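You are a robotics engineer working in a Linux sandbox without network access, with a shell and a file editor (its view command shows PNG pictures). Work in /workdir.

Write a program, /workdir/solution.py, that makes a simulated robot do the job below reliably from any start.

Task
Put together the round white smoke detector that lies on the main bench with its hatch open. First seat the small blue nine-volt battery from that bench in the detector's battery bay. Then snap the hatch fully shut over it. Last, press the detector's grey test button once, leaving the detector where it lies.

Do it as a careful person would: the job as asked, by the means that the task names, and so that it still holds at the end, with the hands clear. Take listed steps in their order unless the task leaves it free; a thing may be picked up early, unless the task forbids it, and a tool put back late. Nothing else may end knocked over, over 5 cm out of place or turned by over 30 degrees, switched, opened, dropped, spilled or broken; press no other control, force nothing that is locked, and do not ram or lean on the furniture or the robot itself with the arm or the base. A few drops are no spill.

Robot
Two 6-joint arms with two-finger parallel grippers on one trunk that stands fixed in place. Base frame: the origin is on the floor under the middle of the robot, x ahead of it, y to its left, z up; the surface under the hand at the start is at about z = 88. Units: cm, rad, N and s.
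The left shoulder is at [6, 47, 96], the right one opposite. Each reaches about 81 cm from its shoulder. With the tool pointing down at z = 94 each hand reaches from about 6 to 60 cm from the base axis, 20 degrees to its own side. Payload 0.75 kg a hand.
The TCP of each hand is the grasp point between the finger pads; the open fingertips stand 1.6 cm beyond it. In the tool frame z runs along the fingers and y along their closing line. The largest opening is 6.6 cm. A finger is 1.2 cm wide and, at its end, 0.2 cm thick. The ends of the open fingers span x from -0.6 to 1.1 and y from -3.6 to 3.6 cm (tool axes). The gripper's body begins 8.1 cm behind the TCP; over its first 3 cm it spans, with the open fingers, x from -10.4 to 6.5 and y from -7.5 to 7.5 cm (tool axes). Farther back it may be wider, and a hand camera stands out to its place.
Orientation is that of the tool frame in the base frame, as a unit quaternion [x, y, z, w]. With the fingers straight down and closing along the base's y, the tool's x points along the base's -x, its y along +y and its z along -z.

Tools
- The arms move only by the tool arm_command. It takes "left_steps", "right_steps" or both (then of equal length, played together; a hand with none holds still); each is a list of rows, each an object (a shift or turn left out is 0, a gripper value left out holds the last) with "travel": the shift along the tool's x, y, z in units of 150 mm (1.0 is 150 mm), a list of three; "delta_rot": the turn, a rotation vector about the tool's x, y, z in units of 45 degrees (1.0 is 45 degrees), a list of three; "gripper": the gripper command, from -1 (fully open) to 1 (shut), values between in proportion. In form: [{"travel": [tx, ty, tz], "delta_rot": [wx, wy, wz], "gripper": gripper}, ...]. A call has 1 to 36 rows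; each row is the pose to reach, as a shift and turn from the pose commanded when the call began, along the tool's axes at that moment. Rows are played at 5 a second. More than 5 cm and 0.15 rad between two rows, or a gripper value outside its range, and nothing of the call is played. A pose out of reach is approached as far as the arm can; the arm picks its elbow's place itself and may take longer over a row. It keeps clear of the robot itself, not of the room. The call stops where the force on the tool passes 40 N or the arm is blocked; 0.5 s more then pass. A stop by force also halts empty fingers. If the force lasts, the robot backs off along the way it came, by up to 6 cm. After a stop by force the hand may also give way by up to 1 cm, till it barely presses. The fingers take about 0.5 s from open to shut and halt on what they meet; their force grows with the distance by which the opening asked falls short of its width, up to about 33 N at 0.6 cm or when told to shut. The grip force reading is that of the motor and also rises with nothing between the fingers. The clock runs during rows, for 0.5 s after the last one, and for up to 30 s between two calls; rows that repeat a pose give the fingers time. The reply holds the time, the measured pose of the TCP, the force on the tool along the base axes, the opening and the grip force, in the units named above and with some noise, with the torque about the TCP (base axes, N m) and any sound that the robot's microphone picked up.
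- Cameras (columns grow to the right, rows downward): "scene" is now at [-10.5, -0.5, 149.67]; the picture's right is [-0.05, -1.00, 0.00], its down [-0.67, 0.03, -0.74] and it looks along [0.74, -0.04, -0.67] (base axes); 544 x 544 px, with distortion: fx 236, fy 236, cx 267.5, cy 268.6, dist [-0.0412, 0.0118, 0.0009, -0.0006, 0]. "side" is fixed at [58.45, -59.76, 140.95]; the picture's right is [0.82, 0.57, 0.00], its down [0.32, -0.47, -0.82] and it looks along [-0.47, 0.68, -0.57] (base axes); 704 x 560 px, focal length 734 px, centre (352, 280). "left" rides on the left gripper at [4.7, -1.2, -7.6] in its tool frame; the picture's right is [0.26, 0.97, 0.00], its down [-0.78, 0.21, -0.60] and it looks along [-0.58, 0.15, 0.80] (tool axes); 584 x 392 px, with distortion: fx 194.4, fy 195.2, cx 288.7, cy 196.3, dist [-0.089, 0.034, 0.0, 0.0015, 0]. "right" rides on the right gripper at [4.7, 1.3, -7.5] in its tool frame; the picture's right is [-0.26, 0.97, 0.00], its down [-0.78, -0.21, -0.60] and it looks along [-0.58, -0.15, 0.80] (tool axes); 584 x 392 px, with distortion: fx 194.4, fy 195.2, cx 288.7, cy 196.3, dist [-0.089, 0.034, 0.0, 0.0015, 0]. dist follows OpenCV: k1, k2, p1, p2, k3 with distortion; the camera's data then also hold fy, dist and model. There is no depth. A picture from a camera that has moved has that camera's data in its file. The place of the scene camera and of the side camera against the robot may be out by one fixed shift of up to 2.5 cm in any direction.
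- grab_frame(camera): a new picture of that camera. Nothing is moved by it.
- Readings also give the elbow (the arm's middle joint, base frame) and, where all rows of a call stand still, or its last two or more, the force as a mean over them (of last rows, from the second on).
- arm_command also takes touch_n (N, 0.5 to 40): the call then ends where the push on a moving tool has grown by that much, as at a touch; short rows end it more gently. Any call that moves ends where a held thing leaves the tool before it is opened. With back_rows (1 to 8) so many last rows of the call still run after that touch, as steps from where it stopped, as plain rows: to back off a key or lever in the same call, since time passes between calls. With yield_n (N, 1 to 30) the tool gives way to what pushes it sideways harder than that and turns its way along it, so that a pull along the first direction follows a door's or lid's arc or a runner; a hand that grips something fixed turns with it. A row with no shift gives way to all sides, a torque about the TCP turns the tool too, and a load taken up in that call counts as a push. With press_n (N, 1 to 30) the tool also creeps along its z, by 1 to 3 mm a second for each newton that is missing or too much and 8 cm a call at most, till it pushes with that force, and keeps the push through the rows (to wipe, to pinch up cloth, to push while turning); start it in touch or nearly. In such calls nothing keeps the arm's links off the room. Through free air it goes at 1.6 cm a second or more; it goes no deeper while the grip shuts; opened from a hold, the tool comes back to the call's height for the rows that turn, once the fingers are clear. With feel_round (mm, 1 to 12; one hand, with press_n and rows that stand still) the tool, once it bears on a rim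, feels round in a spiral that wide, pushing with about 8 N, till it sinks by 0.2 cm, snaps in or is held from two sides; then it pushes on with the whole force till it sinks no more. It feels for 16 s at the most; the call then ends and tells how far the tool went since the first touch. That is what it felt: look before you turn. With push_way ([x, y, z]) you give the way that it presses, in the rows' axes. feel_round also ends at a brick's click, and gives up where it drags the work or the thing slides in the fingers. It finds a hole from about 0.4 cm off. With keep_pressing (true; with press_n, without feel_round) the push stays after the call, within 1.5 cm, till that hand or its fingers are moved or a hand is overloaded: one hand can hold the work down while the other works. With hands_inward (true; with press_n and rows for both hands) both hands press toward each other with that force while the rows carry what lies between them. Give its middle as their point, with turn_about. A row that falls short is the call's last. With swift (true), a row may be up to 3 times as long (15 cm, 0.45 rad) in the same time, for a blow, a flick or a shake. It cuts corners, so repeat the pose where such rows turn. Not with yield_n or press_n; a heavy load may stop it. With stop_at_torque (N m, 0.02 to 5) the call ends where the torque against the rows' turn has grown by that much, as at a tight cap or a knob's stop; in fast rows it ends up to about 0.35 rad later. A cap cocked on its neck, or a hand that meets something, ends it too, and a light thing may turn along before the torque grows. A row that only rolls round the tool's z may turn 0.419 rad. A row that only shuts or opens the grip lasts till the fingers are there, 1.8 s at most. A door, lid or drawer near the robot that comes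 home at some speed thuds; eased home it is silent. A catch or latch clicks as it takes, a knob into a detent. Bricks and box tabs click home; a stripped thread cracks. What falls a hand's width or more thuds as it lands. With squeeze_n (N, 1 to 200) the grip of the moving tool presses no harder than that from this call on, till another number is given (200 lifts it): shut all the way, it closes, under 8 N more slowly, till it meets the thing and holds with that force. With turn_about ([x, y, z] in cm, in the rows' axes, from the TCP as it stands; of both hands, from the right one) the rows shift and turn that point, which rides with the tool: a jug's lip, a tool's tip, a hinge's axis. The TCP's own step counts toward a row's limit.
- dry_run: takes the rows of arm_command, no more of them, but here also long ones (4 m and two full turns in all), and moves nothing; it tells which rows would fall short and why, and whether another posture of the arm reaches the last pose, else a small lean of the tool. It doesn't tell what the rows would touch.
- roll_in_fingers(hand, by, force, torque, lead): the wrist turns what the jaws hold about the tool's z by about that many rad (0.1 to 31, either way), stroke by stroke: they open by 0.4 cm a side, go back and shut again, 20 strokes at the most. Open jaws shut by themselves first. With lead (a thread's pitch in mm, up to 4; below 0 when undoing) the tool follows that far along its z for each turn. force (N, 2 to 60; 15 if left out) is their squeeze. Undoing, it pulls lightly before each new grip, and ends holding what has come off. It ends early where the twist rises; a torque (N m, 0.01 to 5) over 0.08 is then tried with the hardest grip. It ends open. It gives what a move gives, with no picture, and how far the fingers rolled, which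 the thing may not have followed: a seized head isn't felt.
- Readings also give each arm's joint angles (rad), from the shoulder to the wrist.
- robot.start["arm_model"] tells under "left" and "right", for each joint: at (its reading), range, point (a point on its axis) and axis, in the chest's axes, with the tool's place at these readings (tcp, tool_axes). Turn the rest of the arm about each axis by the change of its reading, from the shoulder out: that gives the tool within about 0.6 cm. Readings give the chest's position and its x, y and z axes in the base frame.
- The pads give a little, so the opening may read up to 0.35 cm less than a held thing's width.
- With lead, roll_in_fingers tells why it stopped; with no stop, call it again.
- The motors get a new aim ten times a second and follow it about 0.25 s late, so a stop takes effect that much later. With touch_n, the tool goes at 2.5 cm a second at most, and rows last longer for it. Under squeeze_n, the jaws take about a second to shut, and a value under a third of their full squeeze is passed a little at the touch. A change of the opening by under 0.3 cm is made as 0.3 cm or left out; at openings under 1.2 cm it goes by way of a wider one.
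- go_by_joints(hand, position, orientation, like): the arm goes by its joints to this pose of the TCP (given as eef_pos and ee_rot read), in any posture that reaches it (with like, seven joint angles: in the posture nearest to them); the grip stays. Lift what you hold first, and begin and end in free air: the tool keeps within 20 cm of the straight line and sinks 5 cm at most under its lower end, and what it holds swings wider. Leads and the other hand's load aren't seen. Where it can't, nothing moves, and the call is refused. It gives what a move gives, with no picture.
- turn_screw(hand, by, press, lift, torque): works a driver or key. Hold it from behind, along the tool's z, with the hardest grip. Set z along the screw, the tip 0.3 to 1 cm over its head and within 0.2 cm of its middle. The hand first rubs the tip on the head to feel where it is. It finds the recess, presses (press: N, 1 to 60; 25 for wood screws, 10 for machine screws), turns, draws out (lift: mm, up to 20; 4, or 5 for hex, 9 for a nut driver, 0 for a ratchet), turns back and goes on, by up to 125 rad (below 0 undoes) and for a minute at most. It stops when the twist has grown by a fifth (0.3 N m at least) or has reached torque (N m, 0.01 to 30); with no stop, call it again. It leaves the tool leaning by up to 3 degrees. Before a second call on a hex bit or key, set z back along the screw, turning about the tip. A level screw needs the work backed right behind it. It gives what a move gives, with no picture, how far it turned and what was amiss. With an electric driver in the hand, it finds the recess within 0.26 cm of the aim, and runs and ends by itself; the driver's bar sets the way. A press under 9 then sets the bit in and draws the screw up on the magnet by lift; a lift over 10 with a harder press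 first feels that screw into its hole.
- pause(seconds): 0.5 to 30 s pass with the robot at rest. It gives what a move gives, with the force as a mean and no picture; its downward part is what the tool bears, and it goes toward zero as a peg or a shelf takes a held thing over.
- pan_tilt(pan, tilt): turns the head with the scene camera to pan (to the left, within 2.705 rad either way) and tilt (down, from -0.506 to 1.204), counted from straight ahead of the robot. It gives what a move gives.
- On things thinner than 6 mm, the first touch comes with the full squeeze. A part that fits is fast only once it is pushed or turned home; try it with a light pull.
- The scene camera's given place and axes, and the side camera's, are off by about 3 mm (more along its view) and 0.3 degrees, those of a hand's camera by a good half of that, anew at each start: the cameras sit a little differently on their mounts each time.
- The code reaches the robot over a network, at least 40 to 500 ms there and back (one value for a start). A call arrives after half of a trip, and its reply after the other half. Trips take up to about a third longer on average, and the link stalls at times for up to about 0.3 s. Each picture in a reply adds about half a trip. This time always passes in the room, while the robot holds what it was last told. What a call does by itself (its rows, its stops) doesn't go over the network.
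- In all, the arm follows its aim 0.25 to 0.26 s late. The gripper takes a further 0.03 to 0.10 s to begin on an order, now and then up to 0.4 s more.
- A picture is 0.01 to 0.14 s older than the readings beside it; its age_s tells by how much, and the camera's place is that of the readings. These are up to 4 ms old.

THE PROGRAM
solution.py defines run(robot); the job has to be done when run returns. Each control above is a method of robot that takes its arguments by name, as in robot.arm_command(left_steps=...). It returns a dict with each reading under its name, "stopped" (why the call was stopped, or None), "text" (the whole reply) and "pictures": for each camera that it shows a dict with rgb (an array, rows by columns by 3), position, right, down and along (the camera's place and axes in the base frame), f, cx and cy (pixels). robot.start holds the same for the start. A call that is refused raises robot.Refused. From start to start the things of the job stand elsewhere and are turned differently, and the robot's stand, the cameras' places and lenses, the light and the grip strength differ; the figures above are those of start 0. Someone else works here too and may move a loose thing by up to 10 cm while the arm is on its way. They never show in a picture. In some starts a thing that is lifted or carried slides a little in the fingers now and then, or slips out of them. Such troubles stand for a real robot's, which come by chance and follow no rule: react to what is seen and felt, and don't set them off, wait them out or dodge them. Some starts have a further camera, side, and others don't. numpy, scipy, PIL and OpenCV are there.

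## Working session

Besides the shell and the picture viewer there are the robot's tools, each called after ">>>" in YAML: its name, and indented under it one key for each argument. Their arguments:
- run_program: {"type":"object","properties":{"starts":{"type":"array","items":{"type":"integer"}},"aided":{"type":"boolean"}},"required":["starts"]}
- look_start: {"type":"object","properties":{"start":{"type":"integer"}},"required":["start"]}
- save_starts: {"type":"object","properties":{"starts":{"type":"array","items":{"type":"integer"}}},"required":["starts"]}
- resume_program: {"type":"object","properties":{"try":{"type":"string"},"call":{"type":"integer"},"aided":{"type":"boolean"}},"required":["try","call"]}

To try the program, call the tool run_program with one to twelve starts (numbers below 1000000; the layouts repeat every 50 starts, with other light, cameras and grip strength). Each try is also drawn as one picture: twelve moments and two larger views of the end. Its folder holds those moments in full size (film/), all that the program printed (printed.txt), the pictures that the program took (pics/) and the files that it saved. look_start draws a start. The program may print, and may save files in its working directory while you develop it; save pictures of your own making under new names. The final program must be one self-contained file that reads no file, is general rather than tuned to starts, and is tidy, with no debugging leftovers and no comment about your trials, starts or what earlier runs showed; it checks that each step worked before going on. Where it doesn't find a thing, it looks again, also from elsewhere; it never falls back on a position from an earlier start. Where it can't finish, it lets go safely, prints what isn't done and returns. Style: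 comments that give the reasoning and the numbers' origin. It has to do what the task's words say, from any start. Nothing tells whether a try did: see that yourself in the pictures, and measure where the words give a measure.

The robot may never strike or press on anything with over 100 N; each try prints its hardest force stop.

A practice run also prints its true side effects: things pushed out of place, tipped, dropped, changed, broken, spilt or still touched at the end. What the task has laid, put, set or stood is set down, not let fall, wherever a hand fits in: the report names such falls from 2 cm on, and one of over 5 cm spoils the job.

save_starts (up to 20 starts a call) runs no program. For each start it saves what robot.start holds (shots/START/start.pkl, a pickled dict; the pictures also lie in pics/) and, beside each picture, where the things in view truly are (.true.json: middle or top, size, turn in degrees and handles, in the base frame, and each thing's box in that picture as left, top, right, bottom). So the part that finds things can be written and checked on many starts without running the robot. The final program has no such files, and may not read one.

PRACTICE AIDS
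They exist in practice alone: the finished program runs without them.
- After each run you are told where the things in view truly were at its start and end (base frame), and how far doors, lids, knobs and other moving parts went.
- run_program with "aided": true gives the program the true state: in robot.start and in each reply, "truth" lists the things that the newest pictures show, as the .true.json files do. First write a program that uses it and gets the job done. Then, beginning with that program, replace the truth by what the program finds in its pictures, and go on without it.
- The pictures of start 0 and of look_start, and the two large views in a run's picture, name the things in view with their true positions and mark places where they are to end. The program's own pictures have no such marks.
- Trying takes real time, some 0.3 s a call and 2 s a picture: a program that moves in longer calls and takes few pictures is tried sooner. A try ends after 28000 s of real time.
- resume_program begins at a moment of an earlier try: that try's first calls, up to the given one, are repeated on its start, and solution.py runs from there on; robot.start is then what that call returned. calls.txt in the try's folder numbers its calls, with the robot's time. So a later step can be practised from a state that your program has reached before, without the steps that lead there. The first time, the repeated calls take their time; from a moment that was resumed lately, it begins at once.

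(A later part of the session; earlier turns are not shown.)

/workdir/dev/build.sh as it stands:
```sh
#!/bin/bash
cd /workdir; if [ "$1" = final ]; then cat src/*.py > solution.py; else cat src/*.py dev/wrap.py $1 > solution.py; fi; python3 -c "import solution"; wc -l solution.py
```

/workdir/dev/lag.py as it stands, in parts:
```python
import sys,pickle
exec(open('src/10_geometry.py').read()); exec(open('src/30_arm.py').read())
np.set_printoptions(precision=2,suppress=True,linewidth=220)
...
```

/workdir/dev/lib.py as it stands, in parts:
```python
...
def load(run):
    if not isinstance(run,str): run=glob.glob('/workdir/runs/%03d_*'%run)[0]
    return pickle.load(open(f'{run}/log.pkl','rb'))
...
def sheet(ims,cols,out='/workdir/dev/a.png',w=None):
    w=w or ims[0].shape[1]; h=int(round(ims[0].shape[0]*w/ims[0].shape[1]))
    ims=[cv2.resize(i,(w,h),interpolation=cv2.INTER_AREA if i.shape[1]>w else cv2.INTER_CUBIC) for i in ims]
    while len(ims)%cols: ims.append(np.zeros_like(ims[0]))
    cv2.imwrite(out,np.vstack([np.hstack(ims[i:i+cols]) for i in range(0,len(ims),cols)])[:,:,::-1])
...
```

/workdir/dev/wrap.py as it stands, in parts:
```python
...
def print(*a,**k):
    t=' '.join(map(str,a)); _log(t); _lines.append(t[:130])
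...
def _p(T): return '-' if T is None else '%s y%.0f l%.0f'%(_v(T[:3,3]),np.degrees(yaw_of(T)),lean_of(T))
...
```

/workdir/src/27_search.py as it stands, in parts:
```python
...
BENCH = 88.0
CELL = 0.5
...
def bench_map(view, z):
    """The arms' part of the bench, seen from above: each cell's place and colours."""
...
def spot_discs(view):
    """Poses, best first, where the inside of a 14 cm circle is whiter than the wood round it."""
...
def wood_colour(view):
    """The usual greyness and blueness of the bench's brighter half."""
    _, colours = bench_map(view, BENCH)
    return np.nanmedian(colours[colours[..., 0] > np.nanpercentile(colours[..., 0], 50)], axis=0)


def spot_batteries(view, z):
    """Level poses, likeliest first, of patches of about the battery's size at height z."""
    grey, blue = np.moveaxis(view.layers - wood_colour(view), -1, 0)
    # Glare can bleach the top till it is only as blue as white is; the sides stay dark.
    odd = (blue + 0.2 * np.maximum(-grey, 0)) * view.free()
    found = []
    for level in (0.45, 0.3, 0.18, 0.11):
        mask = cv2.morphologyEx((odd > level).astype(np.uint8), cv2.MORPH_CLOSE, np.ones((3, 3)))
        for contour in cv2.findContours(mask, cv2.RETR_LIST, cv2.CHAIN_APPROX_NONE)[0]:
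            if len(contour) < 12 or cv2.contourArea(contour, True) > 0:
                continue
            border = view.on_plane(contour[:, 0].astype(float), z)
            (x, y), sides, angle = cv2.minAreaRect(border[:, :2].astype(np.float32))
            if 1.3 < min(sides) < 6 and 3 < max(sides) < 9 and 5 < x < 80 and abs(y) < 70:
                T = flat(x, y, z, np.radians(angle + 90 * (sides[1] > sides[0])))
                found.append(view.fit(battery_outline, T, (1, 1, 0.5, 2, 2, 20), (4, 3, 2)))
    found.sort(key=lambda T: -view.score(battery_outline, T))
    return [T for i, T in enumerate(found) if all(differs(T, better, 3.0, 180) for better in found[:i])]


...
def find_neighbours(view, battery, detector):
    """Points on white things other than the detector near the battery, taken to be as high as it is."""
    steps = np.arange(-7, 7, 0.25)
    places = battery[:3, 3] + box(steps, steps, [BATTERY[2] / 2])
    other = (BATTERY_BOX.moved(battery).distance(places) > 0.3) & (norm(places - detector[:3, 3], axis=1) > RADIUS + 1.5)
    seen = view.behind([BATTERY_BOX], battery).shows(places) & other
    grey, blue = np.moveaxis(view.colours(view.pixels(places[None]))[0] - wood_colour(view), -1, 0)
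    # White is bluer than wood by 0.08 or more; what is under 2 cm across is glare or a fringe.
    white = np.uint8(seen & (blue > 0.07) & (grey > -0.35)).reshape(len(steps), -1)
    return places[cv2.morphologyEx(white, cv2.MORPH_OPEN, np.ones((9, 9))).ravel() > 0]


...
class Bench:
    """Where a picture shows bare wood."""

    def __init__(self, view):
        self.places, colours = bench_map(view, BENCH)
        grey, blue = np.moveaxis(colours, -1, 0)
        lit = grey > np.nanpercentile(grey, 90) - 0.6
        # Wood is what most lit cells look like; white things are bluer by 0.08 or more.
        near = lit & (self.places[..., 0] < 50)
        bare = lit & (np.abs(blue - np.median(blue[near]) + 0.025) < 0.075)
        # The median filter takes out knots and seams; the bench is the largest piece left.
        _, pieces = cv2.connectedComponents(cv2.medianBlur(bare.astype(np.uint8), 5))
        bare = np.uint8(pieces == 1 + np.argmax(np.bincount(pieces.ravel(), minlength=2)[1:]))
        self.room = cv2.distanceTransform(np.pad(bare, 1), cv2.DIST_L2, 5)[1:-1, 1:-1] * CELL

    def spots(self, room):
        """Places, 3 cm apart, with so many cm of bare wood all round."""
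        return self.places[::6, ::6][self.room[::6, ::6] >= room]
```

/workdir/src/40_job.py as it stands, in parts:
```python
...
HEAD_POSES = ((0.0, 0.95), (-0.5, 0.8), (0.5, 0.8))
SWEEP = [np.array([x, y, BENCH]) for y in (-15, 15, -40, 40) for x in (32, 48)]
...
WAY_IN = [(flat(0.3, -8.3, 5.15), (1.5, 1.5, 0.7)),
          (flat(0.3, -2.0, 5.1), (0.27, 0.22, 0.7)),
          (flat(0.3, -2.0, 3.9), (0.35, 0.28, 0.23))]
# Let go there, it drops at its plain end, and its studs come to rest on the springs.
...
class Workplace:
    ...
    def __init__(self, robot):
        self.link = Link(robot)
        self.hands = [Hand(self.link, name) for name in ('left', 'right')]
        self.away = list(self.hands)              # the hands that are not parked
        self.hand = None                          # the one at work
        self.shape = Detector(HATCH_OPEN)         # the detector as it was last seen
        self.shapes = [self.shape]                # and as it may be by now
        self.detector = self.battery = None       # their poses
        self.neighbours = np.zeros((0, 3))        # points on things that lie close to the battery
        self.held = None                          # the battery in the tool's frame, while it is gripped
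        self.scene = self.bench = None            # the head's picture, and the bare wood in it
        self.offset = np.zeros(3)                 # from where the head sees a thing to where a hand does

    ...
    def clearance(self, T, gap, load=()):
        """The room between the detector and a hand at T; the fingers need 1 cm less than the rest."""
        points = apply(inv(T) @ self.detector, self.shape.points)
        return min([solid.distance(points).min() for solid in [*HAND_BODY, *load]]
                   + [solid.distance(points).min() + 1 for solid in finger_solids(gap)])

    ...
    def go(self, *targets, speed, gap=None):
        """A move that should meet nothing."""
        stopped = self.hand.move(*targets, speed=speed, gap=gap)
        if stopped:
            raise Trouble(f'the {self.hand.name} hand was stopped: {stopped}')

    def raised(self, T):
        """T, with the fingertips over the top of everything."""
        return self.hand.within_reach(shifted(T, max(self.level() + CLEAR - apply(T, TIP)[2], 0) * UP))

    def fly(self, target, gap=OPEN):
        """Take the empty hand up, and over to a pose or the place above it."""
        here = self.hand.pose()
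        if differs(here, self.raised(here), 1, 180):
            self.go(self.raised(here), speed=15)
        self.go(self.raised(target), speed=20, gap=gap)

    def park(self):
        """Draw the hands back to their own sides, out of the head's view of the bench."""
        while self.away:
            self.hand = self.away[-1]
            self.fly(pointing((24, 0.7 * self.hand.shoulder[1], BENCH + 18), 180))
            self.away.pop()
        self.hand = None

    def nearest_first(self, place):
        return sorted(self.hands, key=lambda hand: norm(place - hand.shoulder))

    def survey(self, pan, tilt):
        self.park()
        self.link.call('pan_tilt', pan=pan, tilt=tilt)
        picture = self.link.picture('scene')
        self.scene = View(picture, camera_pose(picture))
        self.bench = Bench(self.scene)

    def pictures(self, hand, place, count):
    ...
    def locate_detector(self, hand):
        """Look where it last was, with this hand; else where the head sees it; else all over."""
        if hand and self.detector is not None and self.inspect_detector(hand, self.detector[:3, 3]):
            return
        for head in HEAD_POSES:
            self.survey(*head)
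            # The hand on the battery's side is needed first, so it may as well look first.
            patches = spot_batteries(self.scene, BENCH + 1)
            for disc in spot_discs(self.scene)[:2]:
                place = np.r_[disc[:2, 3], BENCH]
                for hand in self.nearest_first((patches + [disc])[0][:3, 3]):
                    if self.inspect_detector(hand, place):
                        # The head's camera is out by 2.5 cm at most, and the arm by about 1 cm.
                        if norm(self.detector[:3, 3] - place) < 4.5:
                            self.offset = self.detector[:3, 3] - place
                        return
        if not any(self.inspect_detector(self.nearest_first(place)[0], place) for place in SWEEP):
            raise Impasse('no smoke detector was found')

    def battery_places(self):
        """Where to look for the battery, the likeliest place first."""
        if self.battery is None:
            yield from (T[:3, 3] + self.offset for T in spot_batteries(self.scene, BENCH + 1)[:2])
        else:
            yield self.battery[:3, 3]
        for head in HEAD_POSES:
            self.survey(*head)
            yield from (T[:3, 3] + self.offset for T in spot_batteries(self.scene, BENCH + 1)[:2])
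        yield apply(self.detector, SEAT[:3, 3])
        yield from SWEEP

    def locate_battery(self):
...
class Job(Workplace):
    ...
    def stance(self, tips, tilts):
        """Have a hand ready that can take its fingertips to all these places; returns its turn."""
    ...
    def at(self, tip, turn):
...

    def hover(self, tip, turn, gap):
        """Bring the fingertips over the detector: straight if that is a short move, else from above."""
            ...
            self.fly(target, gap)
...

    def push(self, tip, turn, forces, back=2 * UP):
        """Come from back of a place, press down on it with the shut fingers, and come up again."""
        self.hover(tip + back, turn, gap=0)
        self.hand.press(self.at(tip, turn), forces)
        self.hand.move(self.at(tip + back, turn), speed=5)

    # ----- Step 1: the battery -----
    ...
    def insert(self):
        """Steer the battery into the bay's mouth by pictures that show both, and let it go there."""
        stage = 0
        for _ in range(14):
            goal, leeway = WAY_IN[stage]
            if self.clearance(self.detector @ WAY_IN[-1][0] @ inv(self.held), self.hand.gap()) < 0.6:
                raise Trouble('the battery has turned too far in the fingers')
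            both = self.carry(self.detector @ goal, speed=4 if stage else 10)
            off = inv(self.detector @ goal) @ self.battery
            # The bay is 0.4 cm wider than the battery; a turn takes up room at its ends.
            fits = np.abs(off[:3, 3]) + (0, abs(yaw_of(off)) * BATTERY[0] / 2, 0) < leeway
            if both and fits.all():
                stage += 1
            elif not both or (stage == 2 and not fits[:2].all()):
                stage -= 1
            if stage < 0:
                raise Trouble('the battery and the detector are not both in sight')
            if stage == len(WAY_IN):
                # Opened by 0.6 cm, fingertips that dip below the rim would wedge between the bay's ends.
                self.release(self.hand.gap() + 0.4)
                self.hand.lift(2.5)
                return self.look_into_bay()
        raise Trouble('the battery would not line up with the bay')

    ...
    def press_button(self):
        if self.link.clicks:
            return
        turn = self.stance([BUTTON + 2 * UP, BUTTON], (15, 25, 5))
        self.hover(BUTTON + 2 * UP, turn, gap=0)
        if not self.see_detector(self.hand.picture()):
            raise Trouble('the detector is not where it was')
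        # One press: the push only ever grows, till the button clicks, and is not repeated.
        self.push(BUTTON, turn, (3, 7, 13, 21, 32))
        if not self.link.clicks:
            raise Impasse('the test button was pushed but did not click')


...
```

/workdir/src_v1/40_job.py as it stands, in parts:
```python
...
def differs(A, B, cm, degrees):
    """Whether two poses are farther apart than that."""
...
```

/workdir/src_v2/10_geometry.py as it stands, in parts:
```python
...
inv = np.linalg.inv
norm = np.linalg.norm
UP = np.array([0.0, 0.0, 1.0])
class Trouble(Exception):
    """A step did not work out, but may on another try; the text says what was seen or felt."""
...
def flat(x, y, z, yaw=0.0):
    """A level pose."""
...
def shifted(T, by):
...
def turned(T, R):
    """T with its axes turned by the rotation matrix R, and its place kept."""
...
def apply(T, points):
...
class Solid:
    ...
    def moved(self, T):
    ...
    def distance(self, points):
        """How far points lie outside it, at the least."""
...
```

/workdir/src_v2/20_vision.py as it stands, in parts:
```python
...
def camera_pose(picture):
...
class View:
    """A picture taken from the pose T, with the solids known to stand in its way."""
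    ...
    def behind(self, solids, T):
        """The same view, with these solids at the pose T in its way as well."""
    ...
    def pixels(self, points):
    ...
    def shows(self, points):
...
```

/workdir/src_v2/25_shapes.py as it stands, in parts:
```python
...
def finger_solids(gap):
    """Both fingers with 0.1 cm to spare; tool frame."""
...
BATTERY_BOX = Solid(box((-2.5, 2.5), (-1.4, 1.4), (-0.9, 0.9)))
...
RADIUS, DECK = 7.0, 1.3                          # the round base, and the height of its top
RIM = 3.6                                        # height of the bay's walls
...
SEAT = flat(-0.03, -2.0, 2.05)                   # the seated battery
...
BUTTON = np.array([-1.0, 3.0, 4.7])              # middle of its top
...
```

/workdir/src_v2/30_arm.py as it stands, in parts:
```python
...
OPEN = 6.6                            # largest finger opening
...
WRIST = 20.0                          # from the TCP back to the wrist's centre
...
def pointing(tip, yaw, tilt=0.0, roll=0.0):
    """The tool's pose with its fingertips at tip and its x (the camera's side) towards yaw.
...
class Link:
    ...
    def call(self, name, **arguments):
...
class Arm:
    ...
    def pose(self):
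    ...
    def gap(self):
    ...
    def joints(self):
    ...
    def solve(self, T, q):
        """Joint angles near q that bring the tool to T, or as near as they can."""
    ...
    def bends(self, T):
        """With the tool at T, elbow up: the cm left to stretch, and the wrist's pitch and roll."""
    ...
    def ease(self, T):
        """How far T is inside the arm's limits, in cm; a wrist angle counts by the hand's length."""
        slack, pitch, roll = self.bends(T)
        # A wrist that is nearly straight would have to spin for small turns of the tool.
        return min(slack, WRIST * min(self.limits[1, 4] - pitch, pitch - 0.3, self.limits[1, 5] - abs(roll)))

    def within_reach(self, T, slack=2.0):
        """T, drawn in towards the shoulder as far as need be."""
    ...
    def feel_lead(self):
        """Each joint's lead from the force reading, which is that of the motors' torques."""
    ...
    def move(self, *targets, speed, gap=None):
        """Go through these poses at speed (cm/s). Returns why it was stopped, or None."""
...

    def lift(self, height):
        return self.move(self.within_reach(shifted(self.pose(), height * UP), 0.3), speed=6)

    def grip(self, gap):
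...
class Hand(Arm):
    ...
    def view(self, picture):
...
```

```bash
cd /workdir && cat > dev/t4.py <<'E'
exec(open('/workdir/dev/lib.py').read())
S=pickle.load(open('/workdir/dev/scenes.pkl','rb'))
ims=[]
for d,i,p,tr in S:
    if d not in('019_start28','018_start26','/016_start7','018_start11'): continue
    v=View(p,camera_pose(p)); b=np.array(tr['nine-volt battery']['centre'])
    uv=v.pixels(b[None])[0].astype(int)
    grey, blue = np.moveaxis(v.layers - wood_colour(v), -1, 0)
    odd=(blue + 0.2 * np.maximum(-grey, 0))
    c=lambda a:cv2.resize(a[uv[1]-20:uv[1]+20,uv[0]-20:uv[0]+20],(320,320),interpolation=cv2.INTER_NEAREST)
    ims+=[c(p['rgb']),c(cv2.applyColorMap(np.uint8(np.clip(odd/0.4,0,1)*255),cv2.COLORMAP_JET)[...,::-1].copy())]
    if '28' in d: print((odd[uv[1]-10:uv[1]+10,uv[0]-8:uv[0]+10]*100).astype(int), wood_colour(v))
sheet(ims,4)
E
python3 dev/t4.py
```

```text
[[ 0  0  0  0  0  0  0  0  0  0  0  0  0  0  0  0  0  0]
 [ 0  0  0  0  0  0  0  0  0  0  0  0  0  0  0  0  0  0]
 [ 0  0  0  0  0  0  0  0  0  1  1  1  1  1  0  0  0  0]
 [ 0  0  0  0  0  0  0  0  2  3  4  4  3  3  2  0  0  0]
 [ 0  0  0  0  0  0  0  1  4  6  7  7  6  5  3  1  0 -1]
 [ 0  0  0  0  0  0  1  2  5  7  9  9  8  7  5  2  0  0]
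 [ 0  0  0  0  0  0  1  3  6  8  9  9  9  7  6  2 -1 -1]
 [ 0  0  0  0  0  0  1  4  7  8  9  9  9  8  6  2 -1 -2]
 [ 0  0 -1 -1  0  0  1  5  8  9  9  9  9  7  5  1 -1 -2]
 [ 0 -1 -2 -2 -1  0  2  6  8  9  9  9  9  7  4  0 -2 -2]
 [ 0 -1 -1 -1 -1  0  2  7  9 10 11 10  9  7  3  0 -3 -3]
 [ 0  0  0 -1 -1  0  3  8 10 11 13 12 10  7  2 -2 -3 -3]
 [ 0  0 -1 -1 -1  0  5 10 12 13 13 13 11  6  0 -2 -3 -3]
 [ 0  0 -1 -2 -1  0  5 10 15 16 15 13 10  4 -1 -3 -3 -3]
 [ 0  0 -1 -2 -2  0  2  4  8 11  9  8  6  0 -3 -4 -3 -2]
 [ 0 -1 -1 -1 -1 -1 -1  0  1  2  1  0 -1 -4 -5 -5 -3 -2]
 [ 0  0 -1 -1 -1 -1 -2 -3 -2 -2 -3 -3 -4 -5 -5 -5 -3 -2]
 [ 0  0  0  0  0 -1 -2 -2 -3 -4 -4 -3 -3 -4 -4 -3 -2 -2]
 [ 1  1  1  0  0  0 -1 -1 -2 -3 -3 -3 -2 -3 -3 -2 -1 -1]
 [ 1  1  1  1  1  0  0  0 -1 -1 -2 -2 -2 -2 -1  0  0  0]] [ 5.42 -0.08]
```

View /workdir/dev/a.png

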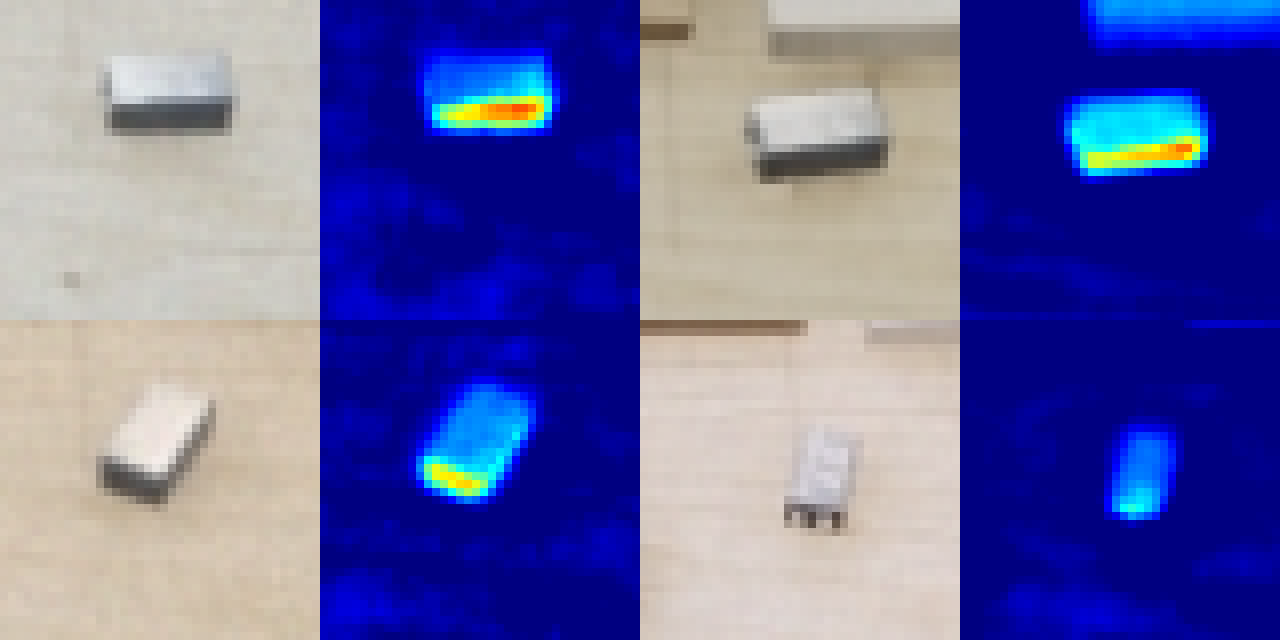

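```bash
cd /workdir && cp -r src src_v3 && python3 - <<'E'
import re
def sub(f,a,b,n=1):
    s=open(f).read(); assert s.count(a)==n,(f,a,s.count(a)); open(f,'w').write(s.replace(a,b))
S='src/27_search.py'; A='src/30_arm.py'; J='src/40_job.py'
sub(S,"for level in (0.45, 0.3, 0.18, 0.11):","for level in (0.45, 0.3, 0.18, 0.11, 0.06):")
sub(S,"""    other = (BATTERY_BOX.moved(battery).distance(places) > 0.3) & (norm(places - detector[:3, 3], axis=1) > RADIUS + 1.5)
    seen = view.behind([BATTERY_BOX], battery).shows(places) & other
""","""    seen = view.behind([BATTERY_BOX], battery).shows(places)
    seen &= BATTERY_BOX.moved(battery).distance(places) > 0.3
    seen &= norm(places - detector[:3, 3], axis=1) > RADIUS + 1.5
""")
sub(S,'''    """Where a picture shows bare wood."""

    def __init__(self, view):
        self.places, colours = bench_map(view, BENCH)
''','''    """What the head's picture shows of the bench: its bare wood, and what may be the battery."""

    def __init__(self, view):
        self.places, colours = bench_map(view, BENCH)
''')
sub(S,"""        self.room = cv2.distanceTransform(np.pad(bare, 1), cv2.DIST_L2, 5)[1:-1, 1:-1] * CELL
""","""        self.room = cv2.distanceTransform(np.pad(bare, 1), cv2.DIST_L2, 5)[1:-1, 1:-1] * CELL
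        # A patch with hardly any bare wood round it is under the bench, or part of the clutter.
        self.patches = [T[:3, 3] for T in spot_batteries(view, BENCH + 1)
                        if bare[norm(self.places - T[:3, 3], axis=-1) < 7].mean() > 0.35][:2]
""")
sub(J,"""        self.scene = self.bench = None            # the head's picture, and the bare wood in it
""","""        self.bench = None                         # what the head last saw
""")
sub(J,"""    def survey(self, pan, tilt):
        self.park()""",'''    def survey(self, pan, tilt):
        """Look at the bench with the head; returns the view."""
        self.park()''')
sub(J,"""        self.scene = View(picture, camera_pose(picture))
        self.bench = Bench(self.scene)
""","""        view = View(picture, camera_pose(picture))
        self.bench = Bench(view)
        return view
""")
sub(J,"""            self.survey(*head)
            # The hand on the battery's side is needed first, so it may as well look first.
            patches = spot_batteries(self.scene, BENCH + 1)
            for disc in spot_discs(self.scene)[:2]:
                place = np.r_[disc[:2, 3], BENCH]
                for hand in self.nearest_first((patches + [disc])[0][:3, 3]):
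""","""            for disc in spot_discs(self.survey(*head))[:2]:
                place = np.r_[disc[:2, 3], BENCH]
                # The hand on the battery's side is needed first, so it may as well look first.
                for hand in self.nearest_first((self.bench.patches + [place])[0]):
""")
sub(J,"""            yield from (T[:3, 3] + self.offset for T in spot_batteries(self.scene, BENCH + 1)[:2])
        else:
            yield self.battery[:3, 3]
        for head in HEAD_POSES:
            self.survey(*head)
            yield from (T[:3, 3] + self.offset for T in spot_batteries(self.scene, BENCH + 1)[:2])
        yield apply(self.detector, SEAT[:3, 3])
        yield from SWEEP
""","""            yield from (place + self.offset for place in self.bench.patches[:1])
        else:
            yield self.battery[:3, 3]
        for head in HEAD_POSES:
            self.survey(*head)
            yield from (place + self.offset for place in self.bench.patches)
            if head is HEAD_POSES[0]:
                yield apply(self.detector, SEAT[:3, 3])
        yield from SWEEP
""")
sub(J,"""        self.go(self.raised(target), speed=20, gap=gap)
""","""        self.go(self.raised(target), speed=20, gap=gap)
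        # The robot holds back a hand whose line would take it too near the robot's own body.
        if differs(self.hand.pose(), self.raised(target), 5, 25):
            self.hand.swing(self.raised(target))
""")
sub(A,"""        return min(slack, WRIST * min(self.limits[1, 4] - pitch, pitch - 0.3, self.limits[1, 5] - abs(roll)))
""","""        wrist = WRIST * min(self.limits[1, 4] - pitch, pitch - 0.3, self.limits[1, 5] - abs(roll))
        # Within 18 cm of its shoulder, the gripper's body could meet the arm's own foot.
        return min(slack, wrist, norm((T[:3, 3] - self.shoulder)[:2]) - 18)
""")
sub(A,'''    def lift(self, height):
        return self.move(self.within_reach(shifted(self.pose(), height * UP), 0.3), speed=6)
''','''    def back_off(self, target):
        """Leave what the fingers bear on. The first move may do no more than unload the joints."""
        for _ in range(3):
            self.move(target, speed=6)
            if not differs(self.pose(), target, 0.8, 180):
                return

    def lift(self, height):
        self.back_off(self.within_reach(shifted(self.pose(), height * UP), 0.3))

    def swing(self, target):
        """Have the robot find its own way to a pose in free air, with the elbow up."""
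        T, like = turned(target, self.skew.T), self.solve(target, np.r_[self.zero[:5], self.bends(target)[2]])
        self.link.call('go_by_joints', hand=self.name, position=T[:3, 3].tolist(),
                       orientation=Rot.from_matrix(T[:3, :3]).as_quat().tolist(), like=np.insert(like, 2, 0).tolist())
        self.lead[:3] = self.feel_lead()[:3]
''')
sub(J,"""        self.hand.move(self.at(tip + back, turn), speed=5)
""","""        self.hand.back_off(self.at(tip + back, turn))
""")
sub(J,"""        turn = self.stance([BUTTON + 2 * UP, BUTTON], (15, 25, 5))
        self.hover(BUTTON + 2 * UP, turn, gap=0)
""","""        turn = self.stance([BUTTON + 3.5 * UP, BUTTON], (15, 25, 5))
        # The last look is between the open fingers; shut ones would hide most of the detector.
        self.hover(BUTTON + 3.5 * UP, turn, OPEN)
""")
sub(J,"(flat(0.3, -2.0, 3.9), (0.35, 0.28, 0.23))]","(flat(0.3, -2.0, 3.92), (0.35, 0.28, 0.2))]")
sub(J,"""            goal, leeway = WAY_IN[stage]
            if self.clearance(self.detector @ WAY_IN[-1][0] @ inv(self.held), self.hand.gap()) < 0.6:
                raise Trouble('the battery has turned too far in the fingers')
""","""            last = WAY_IN[-1][0] @ inv(self.held)
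            if self.clearance(self.detector @ last, self.hand.gap()) < 0.6:
                raise Trouble('the battery has turned too far in the fingers')
            # Fingertips that dip below the rim would wedge between the bay's ends as they open.
            dip = RIM - min(apply(last, finger.corners)[:, 2].min() for finger in finger_solids(self.hand.gap()))
            goal, leeway = WAY_IN[stage]
            goal = shifted(goal, np.clip(dip, 0, 0.2) * UP)
""")
sub(J,"""                # Opened by 0.6 cm, fingertips that dip below the rim would wedge between the bay's ends.
""","""                # The pads give 0.1 cm or so; this leaves them just clear of the battery and the walls.
""")
E
cat > dev/t5.py <<'E'
exec(open('/workdir/dev/lib.py').read())
S=pickle.load(open('/workdir/dev/scenes.pkl','rb')); seen=set()
for d,i,p,tr in S[::-1]:
    s=d.split('start')[1]
    if s in seen: continue
    seen.add(s)
    v=View(p,camera_pose(p)); b=np.array(tr['nine-volt battery']['centre'])
    t=time.time(); B=Bench(v); t=time.time()-t
    sh=lambda c:(B.room>0)[norm(B.places-c,axis=-1)<7].mean()
    print(s,'%.1fs'%t,' | '.join('%s %.2f %s'%('OK' if norm(c[:2]-b[:2])<5 else '--',sh(c),c[:2].round()) for c in B.patches))
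E
python3 dev/t5.py
```

```text
39 0.2s OK 0.86 [ 52. -25.] | -- 0.50 [ 54. -50.]
38 0.2s OK 0.89 [ 44. -15.] | -- 0.47 [ 75. -44.]
37 0.2s OK 0.55 [ 28. -19.] | -- 0.71 [40.  7.]
36 0.2s OK 0.88 [ 34. -14.] | -- 0.81 [ 76. -18.]
35 0.2s OK 0.86 [ 44. -26.] | -- 0.47 [44.  4.]
34 0.2s OK 0.88 [ 39. -20.] | -- 0.36 [55. 55.]
33 0.3s OK 0.85 [45. -8.]
32 0.2s OK 0.87 [ 27. -15.] | -- 0.84 [ 70. -27.]
31 0.1s OK 0.87 [ 38. -26.] | -- 0.87 [ 71. -28.]
29 0.3s OK 0.87 [ 34. -21.] | -- 0.73 [ 79. -11.]
28 0.1s OK 0.93 [ 39. -11.]
22 0.2s OK 0.86 [ 46. -13.]
6 0.2s OK 0.76 [ 31. -14.] | -- 0.61 [ 80. -40.]
27 0.2s OK 0.88 [ 37. -15.] | -- 0.80 [ 76. -22.]
26 0.2s OK 0.89 [51. -7.] | -- 0.55 [ 52. -47.]
25 0.2s OK 0.85 [ 43. -23.] | -- 0.65 [ 74. -11.]
24 0.1s OK 0.89 [ 37. -10.] | -- 0.48 [ 79. -50.]
23 0.1s OK 0.89 [ 37. -11.] | -- 0.63 [74. -7.]
20 0.2s OK 0.87 [ 40. -19.] | -- 0.85 [ 72. -33.]
19 0.1s OK 0.90 [37. -7.]
17 0.2s OK 0.88 [ 42. -16.] | -- 0.43 [ 49. -47.]
13 0.2s OK 0.89 [ 46. -25.]
11 0.1s OK 0.87 [ 45. -10.] | -- 0.89 [ 71. -23.]
9 0.2s OK 0.88 [ 37. -14.] | -- 0.40 [ 53. -49.]
8 0.2s OK 0.76 [ 30. -14.] | -- 0.83 [ 76. -33.]
4 0.2s OK 0.87 [ 38. -21.] | -- 0.88 [ 71. -28.]
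18 0.1s OK 0.90 [ 37. -17.]
14 0.1s OK 0.87 [ 34. -14.] | -- 0.84 [ 75. -22.]
12 0.2s OK 0.86 [ 40. -23.] | -- 0.91 [ 72. -34.]
1 0.2s OK 0.87 [ 42. -30.]
0 0.2s OK 0.74 [ 31. -29.] | -- 0.54 [ 80. -56.]
7 0.2s OK 0.87 [ 51. -13.] | -- 0.40 [60.  7.]
5 0.2s OK 0.82 [46. -0.] | -- 0.64 [ 81. -45.]
30 0.2s OK 0.79 [ 53. -10.] | -- 0.52 [51. 47.]
3 0.2s OK 0.89 [ 44. -19.] | -- 0.53 [ 80. -51.]
21 0.2s OK 0.89 [ 35. -17.] | -- 0.46 [47.  4.]
16 0.2s OK 0.61 [33. -6.]
2 0.2s OK 0.85 [ 47. -30.] | -- 0.79 [ 75. -32.]
15 0.2s OK 0.78 [ 31. -12.] | -- 0.81 [ 76. -32.]
10 0.1s OK 0.83 [ 40. -10.] | -- 0.47 [ 78. -53.]
```

```bash
cd /workdir && sed -i 's/and 5 < x < 80 and abs(y) < 70:/and 5 < x < 66 and abs(y) < 70:/' src/27_search.py && cat > dev/x_swing.py <<'E'

def _run(robot):
    job = Job(robot)
    job.park()
    h = job.hands[0]; job.hand=h; job.away=[h]
    T=pose((13.42,56.63,101.77)); T[:3,:3]=np.column_stack([[0.91,-0.34,0.23],np.cross([0.23,-0.05,-0.97],[0.91,-0.34,0.23]),[0.23,-0.05,-0.97]]); T[:3,:3]=Rot.from_matrix(T[:3,:3]).as_matrix()
    job.go(T,speed=20); print(_p(h.pose()))
    T=pose((3,53,101.8)); T[:3,:3]=Rot.from_quat([0.184, 0.946, 0.107, -0.246]).as_matrix()
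    job.go(T@pose(rotvec=(0,0,-0.5)),speed=20); print(_p(h.pose()), h.ease(T))
    job.park(); print(_p(h.pose()), h.joints())
    job.locate_detector(None); print(_p(job.detector))
    job.park()
E
dev/build.sh dev/x_swing.py
```

```text
1596 solution.py
```

>>> run_program:
  starts: [28]
  aided: true

```text
start 28: the program ran to its end; ended at 41 s after 13 calls; force stops 0; side effects: none; picture: runs/020_start28/film.png
truly, at the start (base frame, cm): nine-volt battery middle [39.0, -10.3, 88.8], turned 164.0 degrees; detector battery bay top [33.0, 4.9, 89.2], turned -90.0 degrees; battery hatch middle [36.1, 5.0, 94.8], turned to 105.0 degrees (shut 0.0, open 105.0); detector test button middle [38.0, 6.0, 92.2], slid to -0.0 (shut 0.0, open 0.4); battery contact springs middle [33.0, 2.5, 90.2], slid to -0.0 (shut 0.0, open 0.5); smoke detector middle [35.0, 5.0, 89.8], turned -90.0 degrees; marked drawer front middle [59.0, 7.0, 90.1], turned -90.0 degrees; filled trim board middle [55.0, -25.0, 88.9], turned -88.0 degrees
truly, at the end (base frame, cm): nine-volt battery middle [39.0, -10.3, 88.8], turned 164.0 degrees; detector battery bay top [33.0, 4.9, 89.2], turned -90.0 degrees; battery hatch middle [36.1, 5.0, 94.8], turned to 105.0 degrees (shut 0.0, open 105.0); detector test button middle [38.0, 6.0, 92.2], slid to -0.0 (shut 0.0, open 0.4); smoke detector middle [35.0, 5.0, 89.8], turned -90.0 degrees; battery contact springs middle [33.0, 2.5, 90.2], slid to -0.0 (shut 0.0, open 0.5); mitred return piece middle [52.0, -45.0, 88.9], turned -90.0 degrees; freshly filled sample board middle [30.0, -63.0, 88.9], turned -93.0 degrees; filled trim board middle [55.0, -25.0, 88.9], turned -88.0 degrees; mitred return piece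 middle [52.0, -52.5, 88.9], turned -85.0 degrees
truly, parts that move: battery hatch turns from 0 (shut) to 105 (open) degrees: 105 at the start, 105 to 105 on the way, 105 at the end; detector test button slides from 0 (shut) to 4 (open) mm: -0 at the start, -0 to -0 on the way, -0 at the end; battery contact springs slides from 0 (shut) to 5 (open) mm: -0 at the start, -0 to -0 on the way, -0 at the end; vice jaw slides from 0 (shut) to 24 (open) mm: -0 at the start, -0 to -0 on the way, -0 at the end
[13.2 56.3 101.7] y-20 l166
#6  row 28 (row 28: the arm would meet the robot's body; short by 0.3 cm and 0.07 rad)
[4.9 53.6 101.8] y-145 l156 -11.293405692901949
[24.5 32.9 107.1] y-180 l179 [ 0.66 -0.4   1.94 -0.01  1.63  0.66]
[35.1 4.2 87.3] y-87 l0
END calls 13 pictures 4 clock [41.0] cpu 1
```

```bash
cd /workdir && cat runs/020_start28/calls.txt | cut -c1-200
```

```text
1 0.3 s grab_frame
2 1.0 s grab_frame
3 4.1 s arm_command
4 6.5 s arm_command
5 13.1 s arm_command
6 19.7 s arm_command
7 21.3 s arm_command
8 27.1 s arm_command
9 28.7 s pan_tilt
10 29.2 s grab_frame
11 34.7 s arm_command
12 35.1 s grab_frame
13 41.0 s arm_command
```

```bash
cd /workdir && cat > dev/x_swing.py <<'E'

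def _run(robot):
    job = Job(robot)
    job.park()
    h = job.hands[0]; job.hand=h; job.away=[h]
    T=pose((13.42,56.63,101.77)); T[:3,:3]=np.column_stack([[0.91,-0.34,0.23],np.cross([0.23,-0.05,-0.97],[0.91,-0.34,0.23]),[0.23,-0.05,-0.97]]); T[:3,:3]=Rot.from_matrix(T[:3,:3]).as_matrix()
    job.go(T,speed=20); print(_p(h.pose()))
    T=pose((3,53,101.8)); T[:3,:3]=Rot.from_quat([0.184, 0.946, 0.107, -0.246]).as_matrix()
    job.go(T@pose(rotvec=(0,0,-0.5)),speed=20); print(_p(h.pose()), h.ease(T))
    h.swing(pointing((24, 33, BENCH + 18), 180)); print(_p(h.pose()), h.joints(), h.lead)
    h.swing(pointing((35, 10, BENCH + 14), 0, 20)); print(_p(h.pose()), h.joints(), h.lead, _p(pointing((35, 10, BENCH + 14), 0, 20)))
    h.lift(3); print(_p(h.pose()))
    job.park()
E
dev/build.sh dev/x_swing.py
```

```text
1597 solution.py
```

>>> run_program:
  starts: [28]
  aided: true

```text
start 28: the program ran to its end; ended at 35 s after 10 calls; force stops 0; side effects: none; picture: runs/021_start28/film.png
truly, at the start (base frame, cm): nine-volt battery middle [39.0, -10.3, 88.8], turned 164.0 degrees; detector battery bay top [33.0, 4.9, 89.2], turned -90.0 degrees; battery hatch middle [36.1, 5.0, 94.8], turned to 105.0 degrees (shut 0.0, open 105.0); detector test button middle [38.0, 6.0, 92.2], slid to -0.0 (shut 0.0, open 0.4); battery contact springs middle [33.0, 2.5, 90.2], slid to -0.0 (shut 0.0, open 0.5); smoke detector middle [35.0, 5.0, 89.8], turned -90.0 degrees; marked drawer front middle [59.0, 7.0, 90.1], turned -90.0 degrees; filled trim board middle [55.0, -25.0, 88.9], turned -88.0 degrees
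truly, at the end (base frame, cm): nine-volt battery middle [39.0, -10.3, 88.8], turned 164.0 degrees; detector battery bay top [33.0, 4.9, 89.2], turned -90.0 degrees; battery hatch middle [36.1, 5.0, 94.8], turned to 105.0 degrees (shut 0.0, open 105.0); detector test button middle [38.0, 6.0, 92.2], slid to -0.0 (shut 0.0, open 0.4); smoke detector middle [35.0, 5.0, 89.8], turned -90.0 degrees; mitred return piece middle [52.0, -45.0, 88.9], turned -90.0 degrees; battery contact springs middle [33.0, 2.5, 90.2], slid to -0.0 (shut 0.0, open 0.5); freshly filled sample board middle [30.0, -63.0, 88.9], turned -93.0 degrees; filled trim board middle [55.0, -25.0, 88.9], turned -88.0 degrees; mitred return piece middle [52.0, -52.5, 88.9], turned -85.0 degrees
truly, parts that move: battery hatch turns from 0 (shut) to 105 (open) degrees: 105 at the start, 105 to 105 on the way, 105 at the end; detector test button slides from 0 (shut) to 4 (open) mm: -0 at the start, -0 to -0 on the way, -0 at the end; battery contact springs slides from 0 (shut) to 5 (open) mm: -0 at the start, -0 to -0 on the way, -0 at the end; vice jaw slides from 0 (shut) to 24 (open) mm: -0 at the start, -0 to -0 on the way, -0 at the end
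[13.2 56.3 101.7] y-20 l166
#6  row 28 (row 28: the arm would meet the robot's body; short by 0.3 cm and 0.07 rad)
[4.8 53.6 101.8] y-145 l156 -11.293405692901949
[24.1 33.4 107.3] y-180 l179 [ 0.65 -0.43  1.95 -0.    1.63  0.65] [ 0.    0.01 -0.01  0.    0.    0.  ]
[34.1 10.4 102.8] y0 l161 [ 1.04  0.24  1.41 -0.3   1.35 -2.04] [-0.    0.02 -0.01  0.    0.    0.  ] [34.2 10.0 103.4] y0 l160
[34.0 10.3 105.9] y-0 l160
END calls 10 pictures 2 clock [34.9] cpu 1
```

```bash
cd /workdir && dev/build.sh
```

```text
1584 solution.py
```

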